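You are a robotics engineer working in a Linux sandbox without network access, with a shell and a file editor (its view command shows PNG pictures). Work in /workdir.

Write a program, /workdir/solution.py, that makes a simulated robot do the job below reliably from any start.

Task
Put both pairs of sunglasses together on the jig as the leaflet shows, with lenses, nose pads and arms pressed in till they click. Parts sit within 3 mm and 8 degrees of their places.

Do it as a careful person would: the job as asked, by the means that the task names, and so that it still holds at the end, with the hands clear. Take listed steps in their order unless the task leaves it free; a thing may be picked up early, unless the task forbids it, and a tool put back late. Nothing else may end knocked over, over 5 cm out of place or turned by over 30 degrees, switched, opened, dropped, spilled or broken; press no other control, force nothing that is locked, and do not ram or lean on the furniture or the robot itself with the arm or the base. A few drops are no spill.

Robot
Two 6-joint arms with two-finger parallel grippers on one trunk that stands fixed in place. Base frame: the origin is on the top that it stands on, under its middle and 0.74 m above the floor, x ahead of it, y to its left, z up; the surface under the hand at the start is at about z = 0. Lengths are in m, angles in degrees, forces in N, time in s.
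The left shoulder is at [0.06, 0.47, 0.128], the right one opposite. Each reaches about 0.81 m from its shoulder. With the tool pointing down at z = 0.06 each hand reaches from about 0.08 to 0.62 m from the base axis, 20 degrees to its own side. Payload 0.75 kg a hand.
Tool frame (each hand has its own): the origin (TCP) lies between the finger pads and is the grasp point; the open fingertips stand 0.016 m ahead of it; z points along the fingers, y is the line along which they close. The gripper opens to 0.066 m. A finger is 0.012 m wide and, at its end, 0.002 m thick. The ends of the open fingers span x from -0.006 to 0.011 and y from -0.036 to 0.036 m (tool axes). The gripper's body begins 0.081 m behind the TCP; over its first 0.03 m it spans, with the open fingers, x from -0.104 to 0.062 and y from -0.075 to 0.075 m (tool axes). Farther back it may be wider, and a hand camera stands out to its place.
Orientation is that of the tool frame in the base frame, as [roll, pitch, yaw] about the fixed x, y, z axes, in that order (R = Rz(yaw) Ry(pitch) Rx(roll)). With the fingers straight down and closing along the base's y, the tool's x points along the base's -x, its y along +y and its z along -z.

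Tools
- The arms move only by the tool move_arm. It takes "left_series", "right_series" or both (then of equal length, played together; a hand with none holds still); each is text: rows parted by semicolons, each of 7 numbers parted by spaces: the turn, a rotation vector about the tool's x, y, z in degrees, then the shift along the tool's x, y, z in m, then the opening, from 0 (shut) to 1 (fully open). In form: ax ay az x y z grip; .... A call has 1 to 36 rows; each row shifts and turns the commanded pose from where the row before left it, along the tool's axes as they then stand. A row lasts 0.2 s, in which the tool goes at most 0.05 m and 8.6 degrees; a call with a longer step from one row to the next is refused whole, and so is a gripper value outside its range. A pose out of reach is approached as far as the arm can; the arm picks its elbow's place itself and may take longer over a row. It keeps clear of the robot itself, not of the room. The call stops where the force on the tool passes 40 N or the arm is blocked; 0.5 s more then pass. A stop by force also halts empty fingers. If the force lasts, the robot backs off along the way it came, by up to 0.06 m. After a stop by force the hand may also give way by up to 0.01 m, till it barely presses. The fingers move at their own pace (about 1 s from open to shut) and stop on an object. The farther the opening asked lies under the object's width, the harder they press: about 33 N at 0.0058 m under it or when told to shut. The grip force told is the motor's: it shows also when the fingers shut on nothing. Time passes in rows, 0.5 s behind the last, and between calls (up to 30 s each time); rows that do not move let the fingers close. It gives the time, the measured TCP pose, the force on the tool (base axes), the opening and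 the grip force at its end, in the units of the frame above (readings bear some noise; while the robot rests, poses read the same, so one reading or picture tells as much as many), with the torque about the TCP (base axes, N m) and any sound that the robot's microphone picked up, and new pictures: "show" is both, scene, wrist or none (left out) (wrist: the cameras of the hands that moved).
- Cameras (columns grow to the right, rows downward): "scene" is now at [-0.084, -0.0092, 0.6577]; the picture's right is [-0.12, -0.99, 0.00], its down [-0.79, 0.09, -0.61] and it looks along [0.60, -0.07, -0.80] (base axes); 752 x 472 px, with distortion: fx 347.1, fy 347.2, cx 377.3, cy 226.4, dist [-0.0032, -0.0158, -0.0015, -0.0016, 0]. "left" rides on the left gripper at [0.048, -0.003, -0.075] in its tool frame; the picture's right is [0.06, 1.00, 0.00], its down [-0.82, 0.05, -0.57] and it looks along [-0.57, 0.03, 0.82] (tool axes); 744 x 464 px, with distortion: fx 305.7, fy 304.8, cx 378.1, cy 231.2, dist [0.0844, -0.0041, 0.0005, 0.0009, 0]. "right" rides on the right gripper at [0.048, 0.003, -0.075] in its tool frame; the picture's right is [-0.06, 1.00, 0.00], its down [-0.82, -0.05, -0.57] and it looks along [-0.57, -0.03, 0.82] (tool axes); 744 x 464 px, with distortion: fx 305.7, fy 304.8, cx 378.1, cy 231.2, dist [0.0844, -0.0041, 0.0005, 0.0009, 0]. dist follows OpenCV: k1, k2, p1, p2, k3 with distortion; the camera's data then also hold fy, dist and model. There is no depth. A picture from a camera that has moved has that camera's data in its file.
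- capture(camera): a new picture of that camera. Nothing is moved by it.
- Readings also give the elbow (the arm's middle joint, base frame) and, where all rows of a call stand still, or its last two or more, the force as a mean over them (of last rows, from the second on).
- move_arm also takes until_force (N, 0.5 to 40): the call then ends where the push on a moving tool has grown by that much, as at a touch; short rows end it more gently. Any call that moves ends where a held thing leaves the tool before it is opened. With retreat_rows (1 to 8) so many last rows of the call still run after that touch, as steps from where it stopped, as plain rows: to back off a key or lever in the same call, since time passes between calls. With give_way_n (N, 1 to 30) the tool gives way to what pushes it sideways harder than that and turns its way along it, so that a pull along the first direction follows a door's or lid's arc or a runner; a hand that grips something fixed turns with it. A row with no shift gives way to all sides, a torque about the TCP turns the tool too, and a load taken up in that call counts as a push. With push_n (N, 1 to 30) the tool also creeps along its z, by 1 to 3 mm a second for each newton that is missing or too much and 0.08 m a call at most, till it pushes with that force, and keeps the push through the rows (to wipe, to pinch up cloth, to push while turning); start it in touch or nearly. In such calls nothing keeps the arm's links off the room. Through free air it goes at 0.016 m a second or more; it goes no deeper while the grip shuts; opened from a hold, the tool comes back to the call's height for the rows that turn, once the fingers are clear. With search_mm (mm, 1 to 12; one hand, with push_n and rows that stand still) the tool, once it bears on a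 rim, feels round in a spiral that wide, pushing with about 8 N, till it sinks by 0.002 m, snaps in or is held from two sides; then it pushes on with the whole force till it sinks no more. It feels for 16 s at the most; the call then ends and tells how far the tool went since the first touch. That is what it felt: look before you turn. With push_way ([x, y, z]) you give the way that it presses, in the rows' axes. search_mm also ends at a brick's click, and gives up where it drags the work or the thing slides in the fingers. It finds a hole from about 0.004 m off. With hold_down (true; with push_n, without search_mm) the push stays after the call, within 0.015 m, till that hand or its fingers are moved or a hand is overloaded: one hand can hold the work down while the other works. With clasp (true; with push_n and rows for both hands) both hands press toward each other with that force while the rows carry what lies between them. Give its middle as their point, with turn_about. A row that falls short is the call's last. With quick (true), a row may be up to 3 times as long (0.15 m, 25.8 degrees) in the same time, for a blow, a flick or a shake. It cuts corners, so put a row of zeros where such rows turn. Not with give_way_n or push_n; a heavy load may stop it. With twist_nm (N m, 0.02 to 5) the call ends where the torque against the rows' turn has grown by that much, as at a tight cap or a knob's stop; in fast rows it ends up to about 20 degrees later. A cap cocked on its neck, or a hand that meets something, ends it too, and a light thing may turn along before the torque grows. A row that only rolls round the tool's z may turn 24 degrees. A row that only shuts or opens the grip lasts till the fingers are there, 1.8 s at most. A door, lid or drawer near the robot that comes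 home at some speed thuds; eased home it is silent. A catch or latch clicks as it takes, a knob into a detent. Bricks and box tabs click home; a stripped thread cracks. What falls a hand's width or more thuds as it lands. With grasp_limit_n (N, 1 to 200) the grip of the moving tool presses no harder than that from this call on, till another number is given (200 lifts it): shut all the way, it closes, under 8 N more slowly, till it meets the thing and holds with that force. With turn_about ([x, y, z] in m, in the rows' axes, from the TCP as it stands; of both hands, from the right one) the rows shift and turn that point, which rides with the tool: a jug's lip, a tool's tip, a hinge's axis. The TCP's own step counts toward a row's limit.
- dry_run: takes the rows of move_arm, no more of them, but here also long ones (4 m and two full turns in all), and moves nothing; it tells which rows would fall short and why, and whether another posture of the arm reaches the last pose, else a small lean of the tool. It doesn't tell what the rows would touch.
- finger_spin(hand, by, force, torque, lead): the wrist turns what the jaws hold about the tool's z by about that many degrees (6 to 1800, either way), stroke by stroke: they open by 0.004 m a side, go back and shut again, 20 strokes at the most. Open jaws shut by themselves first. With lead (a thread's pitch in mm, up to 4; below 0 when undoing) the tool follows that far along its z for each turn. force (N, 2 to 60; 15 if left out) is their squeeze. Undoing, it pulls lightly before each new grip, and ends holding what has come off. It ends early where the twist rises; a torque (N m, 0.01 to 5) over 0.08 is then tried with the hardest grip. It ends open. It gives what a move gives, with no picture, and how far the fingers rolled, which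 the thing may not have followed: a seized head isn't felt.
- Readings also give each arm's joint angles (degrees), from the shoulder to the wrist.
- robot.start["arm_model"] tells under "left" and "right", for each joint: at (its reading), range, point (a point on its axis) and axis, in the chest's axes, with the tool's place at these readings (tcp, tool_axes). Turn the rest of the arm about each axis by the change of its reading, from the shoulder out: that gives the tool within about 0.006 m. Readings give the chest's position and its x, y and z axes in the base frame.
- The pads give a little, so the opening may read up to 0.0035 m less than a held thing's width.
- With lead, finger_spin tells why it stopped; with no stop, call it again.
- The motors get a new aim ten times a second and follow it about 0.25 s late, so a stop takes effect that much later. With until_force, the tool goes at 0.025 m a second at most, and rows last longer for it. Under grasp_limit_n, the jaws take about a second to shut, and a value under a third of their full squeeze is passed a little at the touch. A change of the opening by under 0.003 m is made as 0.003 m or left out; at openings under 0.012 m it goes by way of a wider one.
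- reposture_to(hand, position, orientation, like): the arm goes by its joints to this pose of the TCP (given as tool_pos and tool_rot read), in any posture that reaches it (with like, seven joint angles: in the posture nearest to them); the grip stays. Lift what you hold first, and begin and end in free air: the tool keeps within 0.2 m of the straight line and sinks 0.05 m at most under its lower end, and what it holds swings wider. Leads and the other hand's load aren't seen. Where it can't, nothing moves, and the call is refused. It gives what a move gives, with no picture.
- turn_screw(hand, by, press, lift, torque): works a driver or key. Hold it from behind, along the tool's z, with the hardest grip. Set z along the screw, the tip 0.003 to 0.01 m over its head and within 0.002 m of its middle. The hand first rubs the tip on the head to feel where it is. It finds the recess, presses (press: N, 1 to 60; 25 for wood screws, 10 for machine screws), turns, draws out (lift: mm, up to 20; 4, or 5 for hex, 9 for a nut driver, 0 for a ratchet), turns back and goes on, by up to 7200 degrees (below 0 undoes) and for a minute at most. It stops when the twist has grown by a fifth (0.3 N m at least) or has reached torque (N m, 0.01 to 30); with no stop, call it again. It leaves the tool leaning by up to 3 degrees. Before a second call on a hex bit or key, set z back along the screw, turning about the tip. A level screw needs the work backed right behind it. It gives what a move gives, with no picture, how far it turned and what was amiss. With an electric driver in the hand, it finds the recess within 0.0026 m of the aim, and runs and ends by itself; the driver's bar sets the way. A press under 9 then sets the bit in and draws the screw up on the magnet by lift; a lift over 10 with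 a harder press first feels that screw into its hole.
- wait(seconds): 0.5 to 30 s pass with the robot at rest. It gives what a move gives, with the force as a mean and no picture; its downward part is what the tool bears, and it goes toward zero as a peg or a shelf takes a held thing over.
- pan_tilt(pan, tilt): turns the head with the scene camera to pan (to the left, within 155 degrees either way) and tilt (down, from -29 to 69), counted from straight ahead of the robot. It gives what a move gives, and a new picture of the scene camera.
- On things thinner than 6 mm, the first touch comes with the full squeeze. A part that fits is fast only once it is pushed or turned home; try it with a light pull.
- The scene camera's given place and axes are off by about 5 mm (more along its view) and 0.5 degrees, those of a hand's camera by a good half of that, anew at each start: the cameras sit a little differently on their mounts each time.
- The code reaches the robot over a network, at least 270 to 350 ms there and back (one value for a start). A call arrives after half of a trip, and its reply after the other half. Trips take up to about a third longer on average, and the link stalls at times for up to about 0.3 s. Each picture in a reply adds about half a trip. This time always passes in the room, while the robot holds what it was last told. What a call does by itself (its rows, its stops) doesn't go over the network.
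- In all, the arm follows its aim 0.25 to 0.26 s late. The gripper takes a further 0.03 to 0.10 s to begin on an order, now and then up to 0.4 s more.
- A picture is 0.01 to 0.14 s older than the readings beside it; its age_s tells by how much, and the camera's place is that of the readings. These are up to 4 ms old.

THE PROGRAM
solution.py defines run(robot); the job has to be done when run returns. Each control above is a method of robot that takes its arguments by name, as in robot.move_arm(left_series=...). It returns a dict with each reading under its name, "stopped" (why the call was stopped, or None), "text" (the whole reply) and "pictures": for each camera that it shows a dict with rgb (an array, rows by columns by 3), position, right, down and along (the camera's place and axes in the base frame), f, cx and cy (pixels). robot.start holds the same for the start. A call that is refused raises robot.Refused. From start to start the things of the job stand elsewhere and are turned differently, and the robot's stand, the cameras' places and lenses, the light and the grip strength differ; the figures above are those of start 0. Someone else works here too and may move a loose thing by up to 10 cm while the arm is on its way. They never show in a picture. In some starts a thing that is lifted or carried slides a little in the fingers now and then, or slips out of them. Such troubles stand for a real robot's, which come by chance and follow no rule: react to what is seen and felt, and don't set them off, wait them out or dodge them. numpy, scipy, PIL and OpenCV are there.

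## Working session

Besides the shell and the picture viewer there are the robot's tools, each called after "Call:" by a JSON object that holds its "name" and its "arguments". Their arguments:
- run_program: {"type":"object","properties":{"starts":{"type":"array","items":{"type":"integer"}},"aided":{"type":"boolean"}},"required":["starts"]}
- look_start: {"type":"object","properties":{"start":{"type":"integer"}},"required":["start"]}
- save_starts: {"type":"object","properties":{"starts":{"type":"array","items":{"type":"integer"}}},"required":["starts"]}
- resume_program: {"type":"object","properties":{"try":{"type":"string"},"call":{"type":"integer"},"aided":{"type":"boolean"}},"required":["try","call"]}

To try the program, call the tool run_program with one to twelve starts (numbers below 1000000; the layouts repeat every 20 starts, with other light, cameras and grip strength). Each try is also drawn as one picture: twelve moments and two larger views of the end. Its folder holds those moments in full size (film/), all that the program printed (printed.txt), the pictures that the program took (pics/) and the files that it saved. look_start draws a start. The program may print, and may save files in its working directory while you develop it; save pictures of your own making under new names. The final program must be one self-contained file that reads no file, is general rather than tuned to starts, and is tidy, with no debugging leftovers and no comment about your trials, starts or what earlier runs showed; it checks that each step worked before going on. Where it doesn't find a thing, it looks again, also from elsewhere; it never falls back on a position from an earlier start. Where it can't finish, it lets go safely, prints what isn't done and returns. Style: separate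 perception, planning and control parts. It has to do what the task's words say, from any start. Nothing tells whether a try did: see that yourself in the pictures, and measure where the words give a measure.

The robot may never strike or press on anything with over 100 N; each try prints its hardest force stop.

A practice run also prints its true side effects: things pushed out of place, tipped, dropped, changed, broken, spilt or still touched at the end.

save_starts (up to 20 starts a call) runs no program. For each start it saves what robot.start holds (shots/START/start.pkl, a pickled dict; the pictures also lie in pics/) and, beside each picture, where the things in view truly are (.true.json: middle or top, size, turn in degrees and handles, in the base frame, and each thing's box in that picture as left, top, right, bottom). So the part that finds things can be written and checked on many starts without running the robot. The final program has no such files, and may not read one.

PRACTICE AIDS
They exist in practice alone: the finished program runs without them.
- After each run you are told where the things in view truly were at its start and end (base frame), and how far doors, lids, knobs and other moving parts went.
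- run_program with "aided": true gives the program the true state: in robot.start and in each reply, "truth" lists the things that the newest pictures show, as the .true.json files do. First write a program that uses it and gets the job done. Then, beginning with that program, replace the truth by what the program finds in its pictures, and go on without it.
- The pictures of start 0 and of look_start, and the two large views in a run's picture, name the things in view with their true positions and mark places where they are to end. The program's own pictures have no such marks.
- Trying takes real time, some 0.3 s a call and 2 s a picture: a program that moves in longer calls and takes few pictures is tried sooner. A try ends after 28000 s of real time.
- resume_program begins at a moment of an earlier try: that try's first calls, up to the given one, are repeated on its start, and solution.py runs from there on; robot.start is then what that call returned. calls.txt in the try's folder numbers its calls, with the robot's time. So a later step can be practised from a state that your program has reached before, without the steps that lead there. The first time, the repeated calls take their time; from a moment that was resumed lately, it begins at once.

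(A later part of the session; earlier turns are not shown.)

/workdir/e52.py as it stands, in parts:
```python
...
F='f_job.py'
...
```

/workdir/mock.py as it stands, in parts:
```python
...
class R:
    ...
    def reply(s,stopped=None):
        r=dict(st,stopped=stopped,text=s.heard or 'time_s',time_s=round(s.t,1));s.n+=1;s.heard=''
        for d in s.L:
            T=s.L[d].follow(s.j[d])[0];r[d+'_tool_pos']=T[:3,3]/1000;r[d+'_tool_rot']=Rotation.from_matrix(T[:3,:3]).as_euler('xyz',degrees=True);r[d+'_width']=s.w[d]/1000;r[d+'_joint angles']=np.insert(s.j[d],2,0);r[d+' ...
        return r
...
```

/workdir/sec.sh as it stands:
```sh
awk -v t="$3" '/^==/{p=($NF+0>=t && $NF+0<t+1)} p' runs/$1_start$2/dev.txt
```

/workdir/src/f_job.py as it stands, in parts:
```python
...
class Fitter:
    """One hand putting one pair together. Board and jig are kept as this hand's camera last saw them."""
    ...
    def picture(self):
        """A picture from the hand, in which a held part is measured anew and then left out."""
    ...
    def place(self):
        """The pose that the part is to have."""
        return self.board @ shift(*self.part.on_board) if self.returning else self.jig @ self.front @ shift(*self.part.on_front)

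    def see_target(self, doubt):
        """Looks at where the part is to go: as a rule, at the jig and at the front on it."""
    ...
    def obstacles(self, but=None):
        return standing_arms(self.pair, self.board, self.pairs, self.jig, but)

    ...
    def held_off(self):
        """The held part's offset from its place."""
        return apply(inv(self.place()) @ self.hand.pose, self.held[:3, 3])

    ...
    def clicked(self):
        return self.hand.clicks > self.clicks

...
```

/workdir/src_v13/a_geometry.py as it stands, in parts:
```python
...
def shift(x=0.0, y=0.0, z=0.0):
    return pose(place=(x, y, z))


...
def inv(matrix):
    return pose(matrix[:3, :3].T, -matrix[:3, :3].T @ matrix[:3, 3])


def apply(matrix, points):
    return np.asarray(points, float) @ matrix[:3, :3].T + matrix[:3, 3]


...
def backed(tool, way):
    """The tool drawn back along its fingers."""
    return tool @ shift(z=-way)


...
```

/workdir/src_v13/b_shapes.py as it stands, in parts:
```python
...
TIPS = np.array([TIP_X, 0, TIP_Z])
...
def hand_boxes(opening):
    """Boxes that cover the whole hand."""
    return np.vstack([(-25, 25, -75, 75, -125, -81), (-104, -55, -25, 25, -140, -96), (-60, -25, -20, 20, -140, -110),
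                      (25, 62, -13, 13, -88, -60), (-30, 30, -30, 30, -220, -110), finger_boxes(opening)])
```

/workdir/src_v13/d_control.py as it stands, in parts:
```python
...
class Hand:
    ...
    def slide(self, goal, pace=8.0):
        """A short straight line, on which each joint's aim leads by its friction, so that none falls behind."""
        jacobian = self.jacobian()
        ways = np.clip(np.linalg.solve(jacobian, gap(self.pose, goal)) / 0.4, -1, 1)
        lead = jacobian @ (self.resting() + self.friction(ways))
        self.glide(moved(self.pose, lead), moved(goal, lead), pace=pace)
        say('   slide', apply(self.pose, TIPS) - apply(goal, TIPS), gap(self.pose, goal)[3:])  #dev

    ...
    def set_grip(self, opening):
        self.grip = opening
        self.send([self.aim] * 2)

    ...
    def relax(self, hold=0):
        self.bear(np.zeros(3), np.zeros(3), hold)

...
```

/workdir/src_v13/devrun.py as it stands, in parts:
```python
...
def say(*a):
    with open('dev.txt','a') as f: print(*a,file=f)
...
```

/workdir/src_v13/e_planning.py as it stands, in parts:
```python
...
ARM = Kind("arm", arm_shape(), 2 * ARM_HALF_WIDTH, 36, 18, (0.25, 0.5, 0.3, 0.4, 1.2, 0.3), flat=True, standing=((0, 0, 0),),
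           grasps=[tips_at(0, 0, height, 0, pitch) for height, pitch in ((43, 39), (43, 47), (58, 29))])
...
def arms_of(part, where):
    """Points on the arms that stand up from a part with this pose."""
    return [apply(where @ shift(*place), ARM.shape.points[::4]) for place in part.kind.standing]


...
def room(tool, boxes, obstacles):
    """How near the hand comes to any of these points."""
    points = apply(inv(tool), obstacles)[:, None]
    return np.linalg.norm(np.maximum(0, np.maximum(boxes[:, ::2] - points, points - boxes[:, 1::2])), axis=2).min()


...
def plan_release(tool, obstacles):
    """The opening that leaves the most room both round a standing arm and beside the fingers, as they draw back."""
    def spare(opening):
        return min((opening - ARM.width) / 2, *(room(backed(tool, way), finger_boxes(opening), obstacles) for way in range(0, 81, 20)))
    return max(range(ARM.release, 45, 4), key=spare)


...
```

```bash
cd /workdir; cat src/c_perception.py
```

```text
# ======================================================================================================
# Perception: poses of known shapes from single pictures
# ======================================================================================================

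class Picture:
    """A picture with its lens, the camera's pose and what is known to stand in its way."""

    def __init__(self, data):
        self.rgb = np.asarray(data["rgb"])
        self.smooth = cv2.GaussianBlur(self.rgb.astype(np.float32), (0, 0), 0.7)
        self.focal = np.array([data["f"], data.get("fy", data["f"])], float)
        self.centre = np.array([data["cx"], data["cy"]], float)
        self.dist = np.array(data.get("dist", np.zeros(5)), float)
        axes = Rotation.from_matrix(np.array([data["right"], data["down"], data["along"]], float).T)
        self.pose = pose(axes.as_matrix(), 1000 * np.array(data["position"], float))
        self.size = np.array(self.rgb.shape[1::-1])
        self.blinds = []
        self.directions = edge_directions(self.smooth)

    def pixels(self, points):
        """Where points of the camera's frame show."""
        depth = np.maximum(points[..., 2], 1.0)
        x, y = np.clip(points[..., 0] / depth, -2, 2), np.clip(points[..., 1] / depth, -2, 2)
        k1, k2, p1, p2, k3 = self.dist
        r = x * x + y * y
        scale = 1 + r * (k1 + r * (k2 + r * k3))
        return self.centre + self.focal * np.stack([x * scale + 2 * p1 * x * y + p2 * (r + 2 * x * x),
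                                                    y * scale + p1 * (r + 2 * y * y) + 2 * p2 * x * y], -1)

    def blind(self, corners):
        """Leaves out what lies in line with a convex body, given by its corners in the camera's frame."""
        self.blinds.append(ConvexHull(corners[:, :2] / np.maximum(corners[:, 2:], 5.0)).equations)

    def clear(self, points, margin=4.0):
        """Which points of the camera's frame show in the picture, away from its border and its blinds."""
        pixels = self.pixels(points)
        clear = (points[..., 2] > 15) & ((pixels > margin + 2) & (pixels < self.size - margin - 3)).all(-1)
        flat = points[..., :2] / np.maximum(points[..., 2:], 1.0)
        for sides in self.blinds:
            clear &= (flat @ sides[:, :2].T + sides[:, 2]).max(-1) > margin / self.focal[0]
        return clear

    def colours(self, pixels):
        pixels = pixels.astype(np.float32)
        return cv2.remap(self.smooth, pixels[..., 0], pixels[..., 1], cv2.INTER_CUBIC, None, cv2.BORDER_REPLICATE)

    def shows(self, colour, points):
        """Whether these points of the base frame have this colour, on the whole."""
        points = apply(inv(self.pose), points)
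        pixels = self.pixels(points[self.clear(points, 0)])
        if not len(pixels):
            return False
        mean = np.median(self.colours(pixels[None]), axis=1, keepdims=True)
        hue, saturation, _ = cv2.cvtColor(mean, cv2.COLOR_RGB2HSV)[0, 0]
        wanted, within, least, most = COLOURS[colour]
        return abs((hue - wanted + 180) % 360 - 180) <= within and least <= saturation <= most

    def from_above(self, xs, ys, z):
        """The picture laid on a level grid, and which of its cells it shows."""
        points = apply(inv(self.pose), np.stack([*np.meshgrid(xs, ys), np.full((len(ys), len(xs)), z)], -1))
        return self.colours(self.pixels(points)), self.clear(points)


def edge_directions(colours, blur=1.3):
    """The edges' directions as complex numbers of twice their angle, near 1 in size on a clear edge."""
    soft = cv2.GaussianBlur(colours, (0, 0), blur)
    slope = (cv2.Sobel(soft, -1, 1, 0) + 1j * cv2.Sobel(soft, -1, 0, 1)) / 8
    slope = np.take_along_axis(slope, np.abs(slope).argmax(2)[..., None], 2)[..., 0]
    return slope * slope / (np.abs(slope) ** 2 + 4)


def edge_pixels(picture, points, along, in_camera):
    """Where edge points show, and the edges' normals there."""
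    pixels = picture.pixels(apply(in_camera, points))
    run = unit(picture.pixels(apply(in_camera, points + 0.1 * along)) - pixels)
    return pixels, np.stack([run[..., 1], -run[..., 0]], -1)


def visible(picture, shape, in_camera):
    eye = inv(in_camera)[:3, 3]
    seen = shape.seen_from(eye) & picture.clear(apply(in_camera, shape.points))
    return shape.contour(eye)[seen], shape.along[seen]


def nearest_edges(picture, pixels, normals, reach):
    """How far along its normal the likeliest edge lies from each pixel, and how much that counts (0 to 1)."""
    steps = np.arange(-reach - 1, reach + 1.01, 0.25)
    line = pixels[:, None] + steps[None, :, None] * normals[:, None]
    aside = normals[:, None, ::-1] * [-1, 1]
    profile = sum(picture.colours(line + k * aside) for k in (-1, 0, 1)) / 3
    slope, steps = np.linalg.norm(profile[:, 4:] - profile[:, :-4], axis=2), steps[2:-2]
    peak = (slope[:, 1:-1] >= slope[:, :-2]) & (slope[:, 1:-1] > slope[:, 2:])
    merit = slope[:, 1:-1] * peak * np.exp(-0.5 * (steps[1:-1] / (0.8 * reach)) ** 2)
    best, rows = merit.argmax(1) + 1, np.arange(len(pixels))
    before, top, after = slope[rows, best - 1], slope[rows, best], slope[rows, best + 1]
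    offset = steps[best] + 0.125 * (before - after) / np.minimum(before - 2 * top + after, -1e-6)
    weight = np.where((merit.max(1) > 0) & (top > 3), np.minimum(top / 15, 1), 0)
    return np.where(weight > 0, offset, 0), weight


class Fit:
    """A shape's pose in the base frame, with the share and the number of its edge points that were found."""

    def __init__(self, where, share=0.0, count=0):
        self.pose, self.share, self.count = step(six(where)), share, count      # made rigid, or rounding errors grow


def refine(picture, shape, guess, spread, reaches=(6, 4, 3, 2, 2)):
    """Lays the shape's edges on the picture's. The guess is good to spread: six numbers in its own axes."""
    start = in_camera = inv(picture.pose) @ guess
    trust = (0.5 / np.array(spread, float)) ** 2
    for reach in reaches:
        points, along = visible(picture, shape, in_camera)
        if len(points) < 8:
            return Fit(guess)
        pixels, normals = edge_pixels(picture, points, along, in_camera)
        offset, weight = nearest_edges(picture, pixels, normals, reach)
        found = pixels + offset[:, None] * normals
        for _ in range(4):
            seen = apply(in_camera, points)
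            miss = ((picture.pixels(seen) - found) * normals).sum(1)
            pull = np.c_[normals, -(normals * seen[:, :2]).sum(1) / seen[:, 2]] * picture.focal[0] / seen[:, 2:]
            pull = pull @ in_camera[:3, :3]
            slope = np.c_[pull, np.radians(np.cross(points, pull))]
            counts = weight ** 2 / (1 + (miss / (reach / 5)) ** 2)
            change = np.linalg.solve(slope.T @ (slope * counts[:, None]) + np.diag(trust),
                                     slope.T @ (counts * miss) + trust * six(inv(start) @ in_camera))
            in_camera = in_camera @ step(-change)
    hits = (np.abs(miss) < 0.9) & (weight > 0)
    return Fit(picture.pose @ in_camera, np.average(hits, weights=np.maximum(seen[:, 2], 100) ** -2), int(hits.sum()))


def search(picture, shape, guess, changes, sweep, keep=4):
    """The few best poses among changes of the guess, each also swept across the picture by so many pixels."""
    in_camera = inv(picture.pose) @ guess
    points, along = visible(picture, shape, in_camera)
    if len(points) < 8:
        return [guess]
    points, along = points[::1 + len(points) // 300], along[::1 + len(points) // 300]
    slopes = np.pad(picture.directions, sweep + 1)
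    offsets = np.arange(-sweep, sweep + 1, 2)
    results = []
    for change in changes:
        pixels, normals = edge_pixels(picture, points, along, in_camera @ change)
        columns, rows = (np.clip(np.round(pixels), 0, picture.size - 1).astype(int) + sweep + 1).T
        wanted = (normals[:, 0] - 1j * normals[:, 1]) ** 2
        score = (slopes[rows + offsets[:, None, None], columns + offsets[None, :, None]] @ wanted).real
        row, column = np.unravel_index(score.argmax(), score.shape)
        middle = apply(in_camera @ change, points).mean(0)
        across = np.array([offsets[column], offsets[row]]) * middle[2] / picture.focal
        results.append((score.max(), picture.pose @ shift(*across) @ in_camera @ change))
    return [where for _, where in sorted(results, key=lambda result: -result[0])[:keep]]


def best_of(fits):
    return max(fits, key=lambda fit: fit.count * fit.share)


def locate(picture, shape, guess, doubt, lean=3.0):
    """The pose of a thing that lies within about doubt mm of the guess, and leans as it does within so many degrees."""
    eye = inv(guess) @ picture.pose
    rolls, depths = np.linspace(-1, 1, 5) * min(doubt / 3, 5), np.linspace(-1, 1, 7) * min(doubt, 12)
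    changes = [eye @ shift(z=depth) @ turn(z=roll) @ inv(eye) for depth in depths for roll in rolls]
    spread = [doubt] * 3 + [min(doubt / 4, lean)] * 2 + [min(doubt / 4, 3)]
    fits = [refine(picture, shape, start, spread, (8, 6, 4, 3, 2, 2))
            for start in search(picture, shape, guess, changes, 2 * int(1.5 * doubt + 2), 6)]
    fits.append(refine(picture, shape, guess, spread))
    fits = [Fit(guess)] + [fit for fit in fits if distance(fit.pose, guess) < 2 * doubt + 8]
    return max(fits, key=lambda fit: fit.count * fit.share * (1 - 0.02 * distance(fit.pose, guess) / doubt))


def lying(picture, shape, guess):
    """The pose of a thing that lies level as in the guess, but may have been pushed aside."""
    changes = [shift(x, y) @ turn(z=yaw) for x, y, yaw in itertools.product(range(-12, 13, 3), repeat=3)]
    return best_of([refine(picture, shape, start, [4, 4, 0.15, 0.15, 0.15, 4])
                    for start in [guess] + search(picture, shape, guess, changes, 0)])


def in_fingers(picture, shape, tool, held, spread, swing):
    """A held part's fit near where it was gripped, and the best one if it has slid down or swung since."""
    pinch = apply(inv(held), PINCH)
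    shape, gripped = Shape().add(shape, -pinch), tool @ held @ shift(*pinch)
    axis, down = held[1, :3], -gripped[2, :3]
    changes = [shift(*way * down) @ turn(*angle * axis) for way in range(-2, 11) for angle in range(-swing, swing + 1, 2)]
    loose = np.add(spread, np.r_[0.3 + np.abs(down), np.abs(axis)])
    fits = (refine(picture, shape, gripped, spread),
            best_of([refine(picture, shape, start, loose) for start in search(picture, shape, gripped, changes, 2)]))
    return [Fit(fit.pose @ shift(*-pinch), fit.share, fit.count) for fit in fits]


def scan(picture, shape, middle, reach, yaws, keep=6, cell=2.0):
    """The likeliest poses of a thing that lies level, with its origin within reach (x, y) of the middle."""
    tops = (shape.side_b[:, 2] > 0.99) & (shape.rounding[:, 0] >= 0) & shape.seen_from(1e4 * UP)
    points, normals = shape.points[tops], shape.side_a[tops]
    half = int(np.hypot(*points[:, :2].T).max() / cell) + 2
    xs, ys = (middle[k] + cell * np.arange(-(n := int(reach[k] / cell) + half), n + 1) for k in (0, 1))
    scores = np.zeros((len(yaws), len(ys), len(xs)), np.float32)
    for level in np.unique(np.round(points[:, 2] / 5)):
        chosen = np.round(points[:, 2] / 5) == level
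        colours, shown = picture.from_above(xs, ys, middle[2] + points[chosen, 2].mean())
        directions = edge_directions(colours) * shown
        for score, yaw in zip(scores, yaws):
            columns, rows = np.round(apply(turn(z=yaw), points[chosen])[:, :2].T / cell).astype(int) + half
            wanted = np.zeros((2 * half + 1,) * 2, np.complex64)
            wanted[rows, columns] = (apply(turn(z=yaw), normals[chosen]) @ [1, 1j, 0]) ** 2
            score += sum(cv2.filter2D(np.float32(part(directions)), -1, np.float32(part(wanted)))
                         for part in (np.real, np.imag))
    scores, poses = scores[:, half:-half, half:-half], []
    for _ in range(keep):
        k, row, column = np.unravel_index(scores.argmax(), scores.shape)
        poses.append(shift(xs[column + half], ys[row + half], middle[2]) @ turn(z=yaws[k]))
        scores[max(k - 2, 0):k + 3, max(row - 6, 0):row + 7, max(column - 6, 0):column + 7] = -np.inf
    return poses


def camera_mount(picture, tool, opening):
    """The hand camera's pose in the tool frame, from where the fingers show, and how well they fit."""
    shape = fingers_shape(opening)
    changes = [shift(*(depth * (inv(tool) @ picture.pose)[:3, 2])) for depth in range(-15, 16, 3)]
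    fits = [refine(picture, shape, start, [9, 9, 9, 0.3, 0.3, 0.3])
            for start in search(picture, shape, tool, changes, 36)]
    best = max(fits, key=lambda fit: fit.count)
    return inv(best.pose) @ picture.pose, best.share
```

```bash
cd /workdir; cat src/dev.py src/devrun.py; cat mk.sh; sh sec.sh 058 258 1514 | tail -42
```

```text
import json,pickle
np.set_printoptions(precision=2,suppress=True,linewidth=170)
def load(f):
    d=json.load(open(f[:-4]+'.json'));d['rgb']=cv2.imread(f)[...,::-1].copy();return Picture(d)
def draw(pic,items,k=2,crop=None,gamma=1):
    im=cv2.resize((255*(pic.rgb[...,::-1]/255.)**gamma).astype(np.uint8),None,fx=k,fy=k,interpolation=cv2.INTER_CUBIC)
    for j,(shape,where) in enumerate(items):
        c=inv(pic.pose)@where;P,T=visible(pic,shape,c)
        for u in pic.pixels(apply(c,P)): cv2.circle(im,tuple(int(v) for v in np.round(((u+.5)*k-.5)*16)),12,[(0,255,0),(255,255,0),(0,255,255),(255,0,255)][j%4],-1,cv2.LINE_AA,4)
    im=im[::-1,::-1]
    if crop: im=im[crop[1]*k:crop[3]*k,crop[0]*k:crop[2]*k]
    return np.ascontiguousarray(im)
def say(*a): pass


import pickle
np.set_printoptions(precision=2,suppress=True,linewidth=170)
def say(*a):
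    with open('dev.txt','a') as f: print(*a,file=f)
def extra(h):
    keys=('stops so far','stopped in','time_s','left_','right_','chest','head','left j','right j')
    return [l for l in h.reply['text'].split('\n') if not l.startswith(keys)]
LOG=[]
def note(name,pic,shape,fit,guess,hand):
    n=getattr(pic,'n',None)
    if n is None: n=pic.n=note.n=getattr(note,'n',0)+1
    say('  %3d %-6s %.2f %3d'%(n,name,fit.share,fit.count),six(inv(guess)@fit.pose))
    LOG.append(dict(n=n,name=name,shape=dict(shape.__dict__),pose=fit.pose,guess=guess,cam=pic.pose,blinds=list(pic.blinds),side=hand.side,tool=hand.pose,opening=hand.opening,time=hand.reply['time_s'],key=int(pic.rgb[::7,::7].astype(int).sum()),truth=hand.reply.get('truth')))
    with open('log.pkl','ab') as f: pickle.dump(LOG[-1],f)
def trace(h):
    if hasattr(h,'aim'):
        with open('trace.pkl','ab') as f: pickle.dump(dict(t=h.reply['time_s'],side=h.side,aim=h.aim,pose=h.pose,joints=h.joints,force=h.force,moment=h.reply[h.side+'_moment'],rest=h.rest.copy(),lead=h.lead_now(),strain=h.strain(),opening=h.opening),f)
def truth(r,name):
    return [(t.get('name'),np.round(1000*np.array(t.get('middle',t.get('centre',t.get('top',[0,0,0])))),1)) for t in r.get('truth',[]) if name in t.get('name','')]
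def restore(robot,run,n,index,held=False,rest=None):
    import glob
    L=[]
    with open(glob.glob(f'/workdir/runs/{run}*')[0]+'/log.pkl','rb') as f:
        while 1:
            try: L.append(pickle.load(f))
            except EOFError: break
    L=[e for e in L if e['n']<=n];side=L[-1]['side']
    last=lambda name:[e for e in L if e['name']==name and e['side']==side][-1]
    h=Hand(robot,side);h.mount=inv(L[-1]['tool'])@L[-1]['cam']
    pairs=[Pair("tortoiseshell","green","orange",1),Pair("coral","blue","white",-1)];parts=pairs[0].parts+pairs[1].parts
    for p in parts[:index]: p.state='mounted'
    F=Fitter(h,pairs[index//6],pairs,last('board')['pose'],last('jig')['pose']);F.part=parts[index]
    if index%6: F.front=inv(F.jig)@last('front')['pose']
    if held: e=last('held');F.held=F.gripped=inv(e['tool'])@e['pose'];F.part.state='held';h.grip=0
    if rest is not None: h.rest[1:3]=rest
    F.bearings=True;h.renew_aim()
    return F
VERBOSE=0
cd /workdir/src && cat a_geometry.py b_shapes.py c_perception.py d_control.py e_planning.py f_job.py devrun.py ${1:-/dev/null} > ../solution.py
   push 5 [-0.5   0.31  6.31] [-0.89 -0.79  4.19]
  143 held   0.79 121 [-0.23  0.12 -0.15  0.21  0.37  0.33]
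  143 jig    0.81 302 [ 0.48  0.33 -0.36 -0.33  0.18 -0.23]
  143 front  0.83 247 [ 0.01 -0.03  0.04  0.11  0.13  0.2 ]
  143 socket 0.82  35 [ 0.46  0.07  0.12 -0.    0.    0.  ]
   off seen [-1.29 -0.35  5.89]
   settle 3 5s [-0.05 -0.55] 1.91 [-0.2   0.05 -0.2 ] [-0.73 -0.3 ] low 2.4 elbow 114.3
  144 held   0.83 123 [-0.29  0.23 -0.12  0.31  0.39  0.17]
  144 jig    0.82 273 [-0.09 -0.26 -0.2   0.03  0.02  0.13]
  144 front  0.81 215 [ 0.02  0.02 -0.03  0.04  0.06  0.12]
  144 socket 0.89  47 [-0.07  0.03  0.   -0.   -0.    0.  ]
   felt -0.58
   miss [ 0.21 -0.86] 3.68
   settle 8 18s [0.02 0.09] 0.76 [-0.24 -0.19  0.15] [-0.65 -0.26] low 0.3 elbow 114.4
  145 held   0.82 124 [-0.24  0.27 -0.12  0.34  0.3   0.26]
  145 jig    0.83 275 [-0.41 -0.1   0.65  0.05  0.02 -0.06]
  145 front  0.81 214 [-0.05 -0.01  0.01  0.03  0.06  0.12]
  145 socket 0.85  44 [-0.07  0.04  0.   -0.   -0.    0.  ]
   felt -0.59
   miss [-0.28 -0.21] 0.86
   sink [ 5.74  5.64  4.44  3.53  1.54 -1.04]
   off [-0.09  0.21  2.28]
   push 4 [-0.76 -0.2   0.84] [0.17 0.4  1.69]
   push 8 [-0.83 -0.51  0.64] [0.86 0.82 6.27]
   push 12 [-0.6  -0.47  0.35] [-0.28  0.75 12.  ]
!! 1666.8 None ['heard: snap']
   push 16 [-0.64 -0.67  0.12] [ 0.42  0.48 13.82]
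   slide [-0.02 -0.29 -0.83] [0.25 0.12 0.15]
  146 jig    0.74 405 [ 1.75 -1.26  1.25  0.33  0.29 -1.31]
  146 front  0.77 379 [-0.05 -0.03  0.06 -0.03  0.08 -0.01]
   slide [ 0.92 -1.33 -0.4 ] [ 0.35 -0.17 -0.33]
  147 jig    0.77 444 [-0.57 -1.1   0.37  0.13  0.13  0.21]
  147 front  0.80 410 [-0.04 -0.01  0.05  0.    0.   -0.02]
   slide [-0.3  -2.18  0.89] [ 0.26 -0.41  0.41]
  148 jig    0.68 455 [-0.46 -1.    0.1   0.06  0.36  0.09]
  148 front  0.79 410 [-0.05  0.    0.06 -0.02 -0.08 -0.14]
   slide [1.47 0.21 0.37] [ 0.22 -0.25  0.31]
  149 jig    0.59 672 [-6.58  4.47  5.25  1.82  0.08  3.06]
  149 bare   0.77 149 [ 0.74  0.07 -0.4  -0.26 -0.   -0.04]
  149 seat   0.77 327 [ 0.09 -0.05  0.15 -0.15 -0.03 -1.59]
   seat 1.6 0.77 0.77
   -> mounted 1689.7
```

```bash
cd /workdir; cp -r src src_v14; cat > src/exp.py <<'EOF'

def probe(F, label):
    if F.pair.name != 'coral' or F.part.kind is not ARM or F.part.on_front[1] < 0: return
    h = F.hand
    h.picture()
    T = h.reply.get('truth', [])
    A = sorted([t for t in T if t['name'] == 'tortoiseshell sunglasses arm'], key=lambda t: t['centre'][1])
    Tt = inv(F.place()) @ h.pose
    say('PROBE', label, 'open %.1f' % h.opening, 'tips', apply(Tt, TIPS), 'base', apply(Tt, [-15, 0, -66]), 'room %.1f' % room(h.pose, hand_boxes(h.opening), F.obstacles(F.part)),
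        [(t['centre'], t['yaw'], t['tilt']) for t in A[:1]], 'force', h.force)
    im = h.reply['pictures'][h.side]['rgb']
    cv2.imwrite('probe_%s.png' % label, im[..., ::-1])

def let_go(self, back):
    hand, part = self.hand, self.part
    probe(self, 'snapped')
    hand.relax()
    probe(self, 'relaxed')
    part.state = "mounted" if self.clicked() else "laid"
    left = shift(z=self.held_off()[2]) @ self.laid @ inv(self.held)
    hand.set_grip(plan_release(hand.pose, self.obstacles(part)) if part.kind.standing else part.kind.release)
    probe(self, 'opened')
    hand.slide(backed(hand.pose, back))
    probe(self, 'backed')
    for back in range(back + 25, 150, 25):
        if all(room(hand.pose, hand_boxes(0), arm) > 12 for arm in arms_of(part, self.place())):
            return
        self.see_target(4)
        hand.slide(backed(self.place() @ left, back))
        probe(self, 'b%d' % back)
Fitter.let_go = let_go
_press = Fitter.press
def press(self, *a, **k):
    probe(self, 'before')
    return _press(self, *a, **k)
Fitter.press = press
EOF
sh mk.sh exp.py; python mock.py 12 | tail -2
```

```text
Both pairs are put together.
calls 456 time 859
```

Call:
{"name": "run_program", "arguments": {"starts": [258,269,272,244], "aided": true}}

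```text
start 258: the program ran to its end; ended at 1348 s after 664 calls; force stops 0; side effects: none; picture: runs/059_start258/film.png
truly, at the start (base frame, m): tortoiseshell sunglasses front middle [0.303, 0.24, 0.026], turned -86.0 degrees; coral sunglasses front middle [0.259, -0.414, 0.026], turned -70.0 degrees; green lens middle [0.362, 0.294, 0.023], turned -86.0 degrees; green lens middle [0.369, 0.195, 0.023], turned -86.0 degrees; orange nose pad middle [0.365, 0.245, 0.025], turned -86.0 degrees; tortoiseshell sunglasses arm middle [0.407, 0.282, 0.08], turned -86.0 degrees; tortoiseshell sunglasses arm middle [0.412, 0.213, 0.08], turned -86.0 degrees; blue lens middle [0.301, -0.345, 0.023], turned -70.0 degrees; blue lens middle [0.335, -0.439, 0.023], turned -70.0 degrees; white nose pad middle [0.317, -0.392, 0.025], turned -70.0 degrees; coral sunglasses arm middle [0.348, -0.344, 0.08], turned -70.0 degrees; coral sunglasses arm middle [0.371, -0.41, 0.08], turned -70.0 degrees; sunglasses jig middle [0.35, -0.05, 0.018], turned -90.0 degrees; tortoiseshell parts board middle [0.358, 0.244, 0.022], turned -86.0 degrees; leaflet middle [0.606, -0.028, 0.133], turned -84.0 degrees; coral parts board middle [0.31, -0.395, 0.022], turned -70.0 degrees
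truly, at the end (base frame, m): tortoiseshell sunglasses front middle [0.35, 0.035, 0.036], turned -90.0 degrees; coral sunglasses front middle [0.349, -0.136, 0.036], turned -90.0 degrees; green lens middle [0.35, 0.068, 0.034], turned 79.0 degrees; green lens middle [0.35, 0.001, 0.034], turned 102.0 degrees; orange nose pad middle [0.355, 0.035, 0.041], turned -90.0 degrees; tortoiseshell sunglasses arm middle [0.351, 0.1, 0.103], turned -90.0 degrees; tortoiseshell sunglasses arm middle [0.352, -0.03, 0.103], turned -91.0 degrees; blue lens middle [0.349, -0.102, 0.034], turned 77.0 degrees; blue lens middle [0.349, -0.169, 0.034], turned 133.0 degrees; white nose pad middle [0.355, -0.136, 0.041], turned -90.0 degrees; coral sunglasses arm middle [0.351, -0.07, 0.103], turned -89.0 degrees; coral sunglasses arm middle [0.351, -0.202, 0.103], turned -88.0 degrees; coral parts board middle [0.309, -0.394, 0.022], turned -70.0 degrees; tortoiseshell parts board middle [0.356, 0.244, 0.022], turned -86.0 degrees; succulent middle [0.65, 0.45, 0.053], turned -75.0 degrees
Both pairs are put together.

start 269: the program ran to its end; ended at 1458 s after 732 calls; force stops 0; side effects: none; picture: runs/059_start269/film.png
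truly, at the start (base frame, m): tortoiseshell sunglasses front middle [0.132, 0.188, 0.026], turned -88.0 degrees; coral sunglasses front middle [0.27, -0.431, 0.026], turned -70.0 degrees; green lens middle [0.194, 0.24, 0.023], turned -88.0 degrees; green lens middle [0.197, 0.14, 0.023], turned -88.0 degrees; orange nose pad middle [0.195, 0.19, 0.025], turned -88.0 degrees; tortoiseshell sunglasses arm middle [0.238, 0.227, 0.08], turned -88.0 degrees; tortoiseshell sunglasses arm middle [0.241, 0.157, 0.08], turned -88.0 degrees; blue lens middle [0.312, -0.362, 0.023], turned -70.0 degrees; blue lens middle [0.347, -0.456, 0.023], turned -70.0 degrees; white nose pad middle [0.329, -0.409, 0.025], turned -70.0 degrees; coral sunglasses arm middle [0.359, -0.361, 0.08], turned -70.0 degrees; coral sunglasses arm middle [0.383, -0.426, 0.08], turned -70.0 degrees; sunglasses jig middle [0.3, -0.1, 0.018], turned -90.0 degrees; tortoiseshell parts board middle [0.187, 0.19, 0.022], turned -88.0 degrees; leaflet middle [0.588, -0.098, 0.133], turned -96.0 degrees; coral parts board middle [0.322, -0.412, 0.022], turned -70.0 degrees
truly, at the end (base frame, m): tortoiseshell sunglasses front middle [0.3, -0.016, 0.036], turned -89.0 degrees; coral sunglasses front middle [0.301, -0.185, 0.036], turned -90.0 degrees; green lens middle [0.299, 0.018, 0.034], turned 59.0 degrees; green lens middle [0.301, -0.049, 0.034], turned 103.0 degrees; orange nose pad middle [0.305, -0.016, 0.041], turned -88.0 degrees; tortoiseshell sunglasses arm middle [0.3, 0.05, 0.103], turned -88.0 degrees; tortoiseshell sunglasses arm middle [0.303, -0.081, 0.103], turned -89.0 degrees; blue lens middle [0.301, -0.152, 0.034], turned 76.0 degrees; blue lens middle [0.3, -0.219, 0.034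], turned 132.0 degrees; white nose pad middle [0.306, -0.185, 0.041], turned -90.0 degrees; coral sunglasses arm middle [0.302, -0.12, 0.103], turned -90.0 degrees; coral sunglasses arm middle [0.302, -0.251, 0.103], turned -89.0 degrees; coral parts board middle [0.321, -0.413, 0.022], turned -70.0 degrees; tortoiseshell parts board middle [0.186, 0.193, 0.022], turned -87.0 degrees; succulent middle [0.6, 0.4, 0.053], turned -75.0 degrees; sunglasses jig middle [0.3, -0.1, 0.018], turned -90.0 degrees
Both pairs are put together.

start 272: the program ran to its end; ended at 1703 s after 903 calls; force stops 0; side effects: none; picture: runs/059_start272/film.png
truly, at the start (base frame, m): tortoiseshell sunglasses front middle [0.199, 0.218, 0.026], turned -67.0 degrees; coral sunglasses front middle [0.23, -0.449, 0.026], turned -65.0 degrees; green lens middle [0.238, 0.289, 0.023], turned -67.0 degrees; green lens middle [0.277, 0.197, 0.023], turned -67.0 degrees; orange nose pad middle [0.257, 0.242, 0.025], turned -67.0 degrees; tortoiseshell sunglasses arm middle [0.284, 0.292, 0.08], turned -67.0 degrees; tortoiseshell sunglasses arm middle [0.312, 0.228, 0.08], turned -67.0 degrees; blue lens middle [0.265, -0.376, 0.023], turned -65.0 degrees; blue lens middle [0.308, -0.467, 0.023], turned -65.0 degrees; white nose pad middle [0.286, -0.422, 0.025], turned -65.0 degrees; coral sunglasses arm middle [0.312, -0.371, 0.08], turned -65.0 degrees; coral sunglasses arm middle [0.342, -0.435, 0.08], turned -65.0 degrees; sunglasses jig middle [0.25, -0.1, 0.018], turned -90.0 degrees; leaflet middle [0.548, -0.035, 0.133], turned -88.0 degrees; tortoiseshell parts board middle [0.25, 0.24, 0.022], turned -67.0 degrees; coral parts board middle [0.28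, -0.425, 0.022], turned -65.0 degrees
truly, at the end (base frame, m): tortoiseshell sunglasses front middle [0.25, -0.014, 0.036], turned -89.0 degrees; coral sunglasses front middle [0.25, -0.186, 0.036], turned -91.0 degrees; green lens middle [0.249, 0.019, 0.034], turned 79.0 degrees; green lens middle [0.251, -0.048, 0.034], turned 103.0 degrees; orange nose pad middle [0.255, -0.014, 0.041], turned -89.0 degrees; tortoiseshell sunglasses arm middle [0.25, 0.051, 0.103], turned -89.0 degrees; tortoiseshell sunglasses arm middle [0.253, -0.079, 0.103], turned -90.0 degrees; blue lens middle [0.251, -0.152, 0.034], turned 71.0 degrees; blue lens middle [0.249, -0.219, 0.034], turned 129.0 degrees; white nose pad middle [0.255, -0.186, 0.041], turned -91.0 degrees; coral sunglasses arm middle [0.253, -0.121, 0.103], turned -90.0 degrees; coral sunglasses arm middle [0.25, -0.252, 0.103], turned -90.0 degrees; coral parts board middle [0.278, -0.428, 0.022], turned -65.0 degrees; tortoiseshell parts board middle [0.251, 0.242, 0.022], turned -66.0 degrees; succulent middle [0.55, 0.4, 0.053], turned -75.0 degrees; camera middle [0.56, -0.57, 0.044], turned -75.0 degrees
Both pairs are put together.

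start 244: the program ran to its end; ended at 1668 s after 805 calls; force stops 0; side effects: none; picture: runs/059_start244/film.png
truly, at the start (base frame, m): tortoiseshell sunglasses front middle [0.104, 0.225, 0.026], turned -89.0 degrees; coral sunglasses front middle [0.258, -0.427, 0.026], turned -86.0 degrees; green lens middle [0.166, 0.276, 0.023], turned -89.0 degrees; green lens middle [0.167, 0.176, 0.023], turned -89.0 degrees; orange nose pad middle [0.166, 0.226, 0.025], turned -89.0 degrees; tortoiseshell sunglasses arm middle [0.21, 0.261, 0.08], turned -89.0 degrees; tortoiseshell sunglasses arm middle [0.211, 0.191, 0.08], turned -89.0 degrees; blue lens middle [0.317, -0.373, 0.023], turned -86.0 degrees; blue lens middle [0.325, -0.472, 0.023], turned -86.0 degrees; white nose pad middle [0.32, -0.422, 0.025], turned -86.0 degrees; coral sunglasses arm middle [0.362, -0.384, 0.08], turned -86.0 degrees; coral sunglasses arm middle [0.367, -0.454, 0.08], turned -86.0 degrees; leaflet middle [0.469, -0.03, 0.133], turned -78.0 degrees; tortoiseshell parts board middle [0.159, 0.226, 0.022], turned -89.0 degrees; sunglasses jig middle [0.2, -0.1, 0.018], turned -90.0 degrees; succulent middle [0.5, 0.4, 0.053], turned -75.0 degrees
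truly, at the end (base frame, m): tortoiseshell sunglasses front middle [0.2, -0.014, 0.036], turned -90.0 degrees; coral sunglasses front middle [0.2, -0.186, 0.036], turned -90.0 degrees; green lens middle [0.2, 0.02, 0.034], turned 78.0 degrees; green lens middle [0.2, -0.047, 0.034], turned -107.0 degrees; orange nose pad middle [0.206, -0.014, 0.041], turned -90.0 degrees; tortoiseshell sunglasses arm middle [0.202, 0.051, 0.103], turned -89.0 degrees; tortoiseshell sunglasses arm middle [0.202, -0.08, 0.103], turned -90.0 degrees; blue lens middle [0.2, -0.152, 0.034], turned 77.0 degrees; blue lens middle [0.2, -0.219, 0.034], turned 133.0 degrees; white nose pad middle [0.206, -0.186, 0.041], turned -89.0 degrees; coral sunglasses arm middle [0.201, -0.121, 0.103], turned -89.0 degrees; coral sunglasses arm middle [0.202, -0.252, 0.103], turned -87.0 degrees; coral parts board middle [0.311, -0.423, 0.022], turned -86.0 degrees; succulent middle [0.5, 0.4, 0.053], turned -75.0 degrees; tortoiseshell parts board middle [0.156, 0.225, 0.022], turned -89.0 degrees; camera middle [0.51, -0.57, 0.044], turned -75.0 degrees
Both pairs are put together.
```

```bash
cd /workdir; for s in 258 269 272 244; do echo $s; grep PROBE runs/059_start$s/dev.txt | tail -8; done; python rep.py 059
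```

```text
258
PROBE before open 3.9 tips [-1.72 -0.23 62.58] base [-26.71  -0.02 142.45] room 13.9 [([0.352, -0.031, 0.103], -91.0, 0)] force [-0.06  0.45  2.15]
PROBE snapped open 3.9 tips [-0.97  1.76 60.19] base [-25.86   2.61 140.09] room 11.2 [([0.352, -0.031, 0.103], -91.0, 0)] force [-2.24 -2.88 15.23]
PROBE relaxed open 3.9 tips [-0.83  2.23 60.12] base [-25.85   2.7  139.98] room 11.1 [([0.352, -0.031, 0.103], -91.0, 0)] force [1.8  3.02 1.43]
PROBE opened open 18.0 tips [-0.91  2.29 59.83] base [-26.05   2.56 139.65] room 4.2 [([0.352, -0.031, 0.103], -91.0, 0)] force [1.82 3.81 1.03]
PROBE backed open 18.0 tips [-10.96   3.11  78.92] base [-35.67   3.47 158.87] room 3.4 [([0.352, -0.03, 0.103], -91.0, 0)] force [ 0.71  0.46 -3.55]
PROBE b45 open 18.0 tips [-25.06  -0.69 101.73] base [-49.52   0.49 181.75] room 8.2 [([0.352, -0.03, 0.103], -91.0, 0)] force [ 0.58  0.28 -3.54]
PROBE b70 open 18.0 tips [-37.01  -0.45 120.95] base [-61.51   1.18 200.95] room 17.7 [([0.352, -0.03, 0.103], -91.0, 0)] force [ 0.51  0.7  -3.33]
PROBE b95 open 18.0 tips [-49.76   1.33 143.19] base [-73.67   2.18 223.39] room 28.8 [([0.352, -0.03, 0.103], -91.0, 0)] force [ 0.51  0.   -3.32]
269
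PROBE before open 3.9 tips [-0.45 -1.57 59.82] base [-23.76  -1.26 140.2 ] room 15.0 [([0.303, -0.081, 0.103], -89.0, 0)] force [-0.92 -2.65  1.09]
PROBE snapped open 3.9 tips [-0.54 -0.96 58.22] base [-23.84  -0.29 138.59] room 13.7 [([0.303, -0.081, 0.103], -89.0, 0)] force [-0.93 -1.56 13.12]
PROBE relaxed open 3.9 tips [-0.75 -0.78 58.31] base [-24.05  -0.05 138.68] room 13.8 [([0.303, -0.081, 0.103], -89.0, 0)] force [0.52 1.18 1.3 ]
PROBE opened open 17.9 tips [-1.53 -0.83 58.07] base [-24.4   -0.03 138.56] room 6.8 [([0.303, -0.081, 0.103], -89.0, 0)] force [-0.33 -1.2  -0.86]
PROBE backed open 17.9 tips [-10.81  -0.11  76.39] base [-33.84   0.2  156.84] room 6.7 [([0.303, -0.081, 0.103], -89.0, 0)] force [ 0.82  0.96 -3.58]
PROBE b45 open 17.9 tips [-21.54   1.25  98.92] base [-44.36   3.24 179.41] room 4.8 [([0.303, -0.081, 0.103], -89.0, 0)] force [ 0.8   0.79 -3.83]
PROBE b70 open 17.9 tips [-35.6   -0.31 119.32] base [-58.57   1.75 199.77] room 16.5 [([0.303, -0.081, 0.103], -89.0, 0)] force [ 0.82  1.   -3.57]
PROBE b95 open 17.9 tips [-45.43   2.54 142.02] base [-68.3    4.41 222.5 ] room 25.0 [([0.303, -0.081, 0.103], -89.0, 0)] force [ 0.77  0.89 -3.5 ]
272
PROBE before open 4.0 tips [-1.87 -0.75 59.57] base [-27.57  -0.41 139.21] room 13.9 [([0.253, -0.079, 0.103], -90.0, 0)] force [-0.85 -2.62  0.6 ]
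PROBE snapped open 4.0 tips [-1.41  0.18 57.79] base [-27.26   0.92 137.38] room 12.6 [([0.253, -0.079, 0.103], -90.0, 0)] force [-0.63 -0.54 12.99]
PROBE relaxed open 4.0 tips [-1.51  0.07 57.89] base [-27.36   0.85 137.48] room 12.7 [([0.253, -0.079, 0.103], -90.0, 0)] force [ 0.5  -1.15  0.26]
PROBE opened open 18.0 tips [-2.28  0.15 57.53] base [-27.71   0.87 137.26] room 5.6 [([0.253, -0.079, 0.103], -90.0, 0)] force [-0.48 -1.2   0.03]
PROBE backed open 18.0 tips [-12.56   0.44  74.94] base [-38.4    0.87 154.53] room 5.7 [([0.253, -0.079, 0.103], -90.0, 0)] force [ 0.63  0.82 -3.82]
PROBE b45 open 18.0 tips [-23.37   1.36  97.02] base [-47.49   2.3  177.15] room 4.6 [([0.253, -0.079, 0.103], -90.0, 0)] force [ 0.62  0.88 -3.73]
PROBE b70 open 18.0 tips [-37.49   0.86 117.29] base [-61.57   2.41 197.42] room 14.5 [([0.253, -0.079, 0.103], -90.0, 0)] force [ 0.44  0.99 -3.65]
PROBE b95 open 18.0 tips [-48.47   1.35 140.59] base [-72.52   2.18 220.74] room 26.0 [([0.253, -0.079, 0.103], -90.0, 0)] force [ 0.62  1.13 -3.44]
244
PROBE before open 4.0 tips [-0.51 -0.25 60.86] base [-26.04   0.83 140.55] room 13.1 [([0.202, -0.08, 0.103], -90.0, 0)] force [ 0.2  -2.64  0.15]
PROBE snapped open 4.0 tips [-0.14  0.11 58.67] base [-25.95   1.51 138.26] room 12.4 [([0.202, -0.08, 0.103], -90.0, 0)] force [-0.05 -2.29 10.25]
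PROBE relaxed open 4.0 tips [-0.32 -0.13 59.07] base [-26.13   1.42 138.66] room 12.5 [([0.202, -0.08, 0.103], -90.0, 0)] force [ 0.85 -1.5   0.84]
PROBE opened open 17.8 tips [-0.52 -0.23 58.88] base [-26.33   1.28 138.47] room 5.7 [([0.202, -0.08, 0.103], -90.0, 0)] force [0.13 1.14 0.8 ]
PROBE backed open 17.8 tips [-11.12  -0.08  76.42] base [-36.79   2.09 156.04] room 5.4 [([0.202, -0.08, 0.103], -90.0, 0)] force [ 0.63  1.09 -3.6 ]
PROBE b45 open 17.8 tips [-22.33  -0.31  99.04] base [-47.47   1.12 178.85] room 6.5 [([0.202, -0.08, 0.103], -90.0, 0)] force [ 0.24  0.17 -3.46]
PROBE b70 open 17.8 tips [-35.74  -0.57 120.29] base [-60.82   0.85 200.12] room 17.9 [([0.202, -0.08, 0.103], -90.0, 0)] force [-0.15  0.37 -3.29]
PROBE b95 open 17.8 tips [-48.16   1.46 143.17] base [-73.11   2.77 223.04] room 29.1 [([0.202, -0.08, 0.103], -90.0, 0)] force [ 0.48  1.63 -1.87]
runs/059_start244
   t-front@4 laid loose laid mounted
   t-lens@220 !269.6 stopped in row 29 (left hand): the held thing left the tool; the commanded pose i <the held thing left the tool; the comman> loose laid snap mounted
   t-arm@618 o(0.1,0.2,6.4) o(-0.4,1.3,1.8) snap mounted
   c-lens@1192 <astray> laid snap mounted
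   c-arm@1398 S(0.6,1) o(-0.4,-0.3,2.2) <PROBE before open 4.0 tips [-0.51 -0.25 > snap <PROBE snapped open 4.0 tips [-0.14  0.11> <PROBE relaxed open 4.0 tips [-0.32 -0.13> <PROBE opened open 17.8 tips [-0.52 -0.23> <PROBE backed open 17.8 tips [-11.12  -0.> <PR
runs/059_start258
   t-lens@107 <astray> laid snap mounted
   c-arm@1053 S(2.5,1) o(0.2,0.6,2.6) <PROBE before open 3.9 tips [-1.72 -0.23 > snap <PROBE snapped open 3.9 tips [-0.97  1.76> <PROBE relaxed open 3.9 tips [-0.83  2.23> <PROBE opened open 18.0 tips [-0.91  2.29> <PROBE backed open 18.0 tips [-10.96   3.> <PROB
   c-arm@1208 S(0.5,1) o(-1.8,-0.8,0.3) snap mounted <astray>
runs/059_start269
   t-lens@214 laid laid snap mounted
   t-arm@471 o(0.5,0.0,6.4) o(-0.3,0.7,0.7) snap mounted
   c-lens@956 <astray> laid snap mounted
   c-arm@1195 o(-0.2,-0.6,1.3) <PROBE before open 3.9 tips [-0.45 -1.57 > snap <PROBE snapped open 3.9 tips [-0.54 -0.96> <PROBE relaxed open 3.9 tips [-0.75 -0.78> <PROBE opened open 17.9 tips [-1.53 -0.83> <PROBE backed open 17.9 tips [-10.81  -0.> <PROBE b45 o
runs/059_start272
   c-front@9 !729.7 stopped in row 7 (right hand): the held thing left the tool; the commanded pose i <the held thing left the tool; the comman> loose laid mounted
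   c-lens@863 S(0.2,1) laid laid laid snap <reseat> loose mounted
   c-arm@1325 o(-0.4,-0.6,1.6) <PROBE before open 4.0 tips [-1.87 -0.75 > snap <PROBE snapped open 4.0 tips [-1.41  0.18> <PROBE relaxed open 4.0 tips [-1.51  0.07> <PROBE opened open 18.0 tips [-2.28  0.15> <PROBE backed open 18.0 tips [-12.56   0.> <PROBE b45 o
   c-arm@1445 !1502.1 None ["right hand out of reach, approached as far as the arm can: row 3 (row 3:  <a pose is out of reach> o(0.1,1.6,7.1) o(0.1,-1.5,6.9) o(0.7,-0.6,2.5) snap mounted
```

```bash
cd /workdir; sh sec.sh 059 272 863 | cut -c1-170 | grep -v '^   slide\|^   settle' | head -90
```

```text
== coral lens [ 0.  33.5  2.5] 863.6
   margin 20 [  -1.85    6.89    9.33  136.54 -104.77   14.35]
   84 board  1.00 222 [0.57 4.88 0.65 0.77 0.02 0.03]
   84 part   1.00  80 [ 0.01  0.    0.    0.   -0.   -0.29]
   85 board  0.91 189 [ 1.89 -0.83  0.7  -0.39 -0.02 -0.11]
   85 part   1.00  80 [ 0.03 -0.03  0.01 -0.01 -0.02 -0.09]
   86 board  0.89 157 [ 0.57 -0.28  0.18 -0.03 -0.09 -0.17]
   86 part   0.94  75 [ 0.03 -0.04  0.02 -0.04 -0.04 -0.02]
   grip 44.0 [ 0.19  0.18 -0.09  0.16 -0.33  0.74] [ 0.02  0.   -0.1   0.    0.    0.  ]
   SLID 0.9029790290456734 56 0.9838230497213354 61 [ 0.01  0.06 -0.16 -0.32 -0.63  0.01]
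   87 held   0.98  61 [-0.  0.  0.  0.  0. -0.]
   -> held 892.8
   88 held   0.97  60 [-0.01 -0.06  0.3   0.94  0.59  0.  ]
   88 jig    0.87 288 [-2.65  0.52  0.87  0.6  -1.16  1.46]
   88 front  0.88 190 [-0.05 -0.05  0.01  0.02  0.07  0.16]
   89 held   0.92  57 [-0.   -0.03  0.42  1.27  0.93  0.  ]
   89 jig    0.82 338 [ 1.26 -0.19 -0.23 -0.21  0.12 -0.06]
   89 front  0.90 262 [-0.01  0.01 -0.07 -0.12  0.1   0.04]
   90 jig    0.76 334 [ 0.28  0.38  0.1  -0.02 -0.15 -0.03]
   90 front  0.86 280 [ 0.01  0.   -0.07 -0.11  0.19 -0.01]
   miss [0.33 0.66] 1.78
   91 jig    0.78 346 [ 0.19 -0.14  0.24  0.04  0.09 -0.02]
   91 front  0.89 290 [ 0.05 -0.   -0.13 -0.18  0.19 -0.03]
   miss [ 0.49 -0.  ] 0.79
   -> laid 924.8
   92 jig    0.80 375 [ 2.21  0.03  0.45 -0.42  6.7  -1.62]
   92 front  0.91 311 [ 0.02 -0.01 -0.07 -0.07 -0.04  0.  ]
   92 placed 0.91  72 [-3.1   0.02  2.33  0.21  0.88  0.89]
   sink [4.57 3.87 3.17 2.07 1.57 1.57 1.56]
   -> laid 950.0
   93 jig    0.89 149 [-1.69  0.13  0.21  0.09  0.07  0.45]
   93 front  0.95 114 [ 0.   -0.01  0.01 -0.04 -0.02 -0.01]
   93 placed 1.00  50 [-2.41  0.08  2.34  0.   -0.21 -0.92]
   sink [3.35 2.45 1.95 1.75 1.75]
   -> laid 976.9
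   94 jig    0.78 135 [ 0.9   0.07  2.88 -0.06 -0.19 -0.07]
   94 front  0.76  91 [-0.3  -0.04 -0.06 -0.12  0.01 -0.31]
   94 placed 0.98  48 [ 0.73  0.21 -0.46 -0.13  0.27 -0.01]
   sink [5.23 4.74 4.63 4.44]
   push 4 [0.34 0.43 5.69] [-2.03 -2.49  0.35]
   push 8 [ 0.31 -0.26  2.74] [-0.18 -0.06  2.68]
   push 12 [ 0.47 -0.25  2.26] [-0.72 -1.23  9.8 ]
   push 16 [0.73 0.14 1.79] [-1.6  -1.62 12.64]
   push 20 [0.77 0.24 1.49] [-1.43 -1.99 16.09]
!! 999.7 None ['heard: snap']
   push 24 [ 0.49 -0.09  0.84] [-1.4  -1.83 19.85]
   95 jig    0.64 652 [-2.02 -2.85 -3.9  -0.38 -6.14  1.21]
   95 bare   0.66  76 [-2.78  0.38 -0.16 -0.08 -0.04 -0.93]
   95 seat   0.78 263 [ 2.66 -0.1  -0.37  0.1   0.23 -1.81]
   seat 6.0 0.66 0.78
   96 jig    0.67 924 [-0.06 -1.39 -0.88 -0.18  0.17 -0.22]
   96 bare   0.74 162 [-3.07  0.4  -0.28 -0.19 -0.1  -1.11]
   96 seat   0.76 283 [ 2.83 -0.22 -0.42  0.07  0.27 -1.86]
   seat 6.4 0.74 0.76
   97 jig    0.71 995 [-0.28 -0.3  -0.12 -0.09 -0.28  0.08]
   97 bare   0.81 189 [-3.28  0.21 -0.38 -0.14 -0.08 -1.13]
   97 seat   0.75 300 [ 2.84 -0.34 -0.42  0.22  0.28 -1.85]
   seat 6.6 0.81 0.75
reseat
   -> loose 1020.8
   margin 20 [   1.82  -28.49   15.39  100.86 -144.05    4.4 ]
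   98 jig    0.65 594 [ 2.28  2.93  1.02  0.47  0.6  -1.01]
   98 loose  0.85 381 [ 5.33  2.87  0.87  0.67  5.79 -2.1 ]
   99 loose  0.88 391 [ 0.88  1.74  0.52  0.03  0.2  -0.08]
  100 loose  0.86 396 [ 0.9   0.11  0.1  -0.01 -0.08 -0.  ]
   grip 54.199999999999996 [-0.19  0.44 -0.43  0.34 -0.4  -0.65] [ 0.06 -0.13 -0.01  0.    0.    0.  ]
  101 held   0.84 368 [-0.28 -0.13 -0.01 -0.02  0.26  0.39]
   -> held 1056.2
  102 held   0.79 347 [-0.04  0.04 -0.07 -0.05  0.16 -0.02]
  102 jig    0.80 283 [-3.36 -0.14 -0.99  0.82  0.18  0.07]
  103 held   0.77 340 [-0.05  0.03 -0.04 -0.15  0.14 -0.04]
  103 jig    0.76 409 [ 3.61  0.24  0.43 -0.29 -0.57  0.01]
  104 held   0.80 355 [-0.01  0.01 -0.03 -0.21  0.06 -0.02]
  104 jig    0.66 351 [ 1.77  0.68 -0.55 -0.49  0.04 -0.4 ]
  105 jig    0.64 218 [ 0.83  0.38  0.12 -0.01  0.11 -0.04]
   miss [ 0.11 -0.  ] 1.14
   sink [ 3.64  1.52  0.02  0.02 -0.07]
  106 jig    0.68 727 [-5.4  -3.11 -0.41 -0.18  0.44  0.44]
  106 bare   0.81 156 [-0.03 -0.36 -0.26 -0.08 -0.16 -0.12]
  106 seat   0.76 303 [ 0.13  0.09 -0.09  0.05 -0.08 -0.19]
   seat 0.5 0.81 0.76
   -> mounted 1095.7
```

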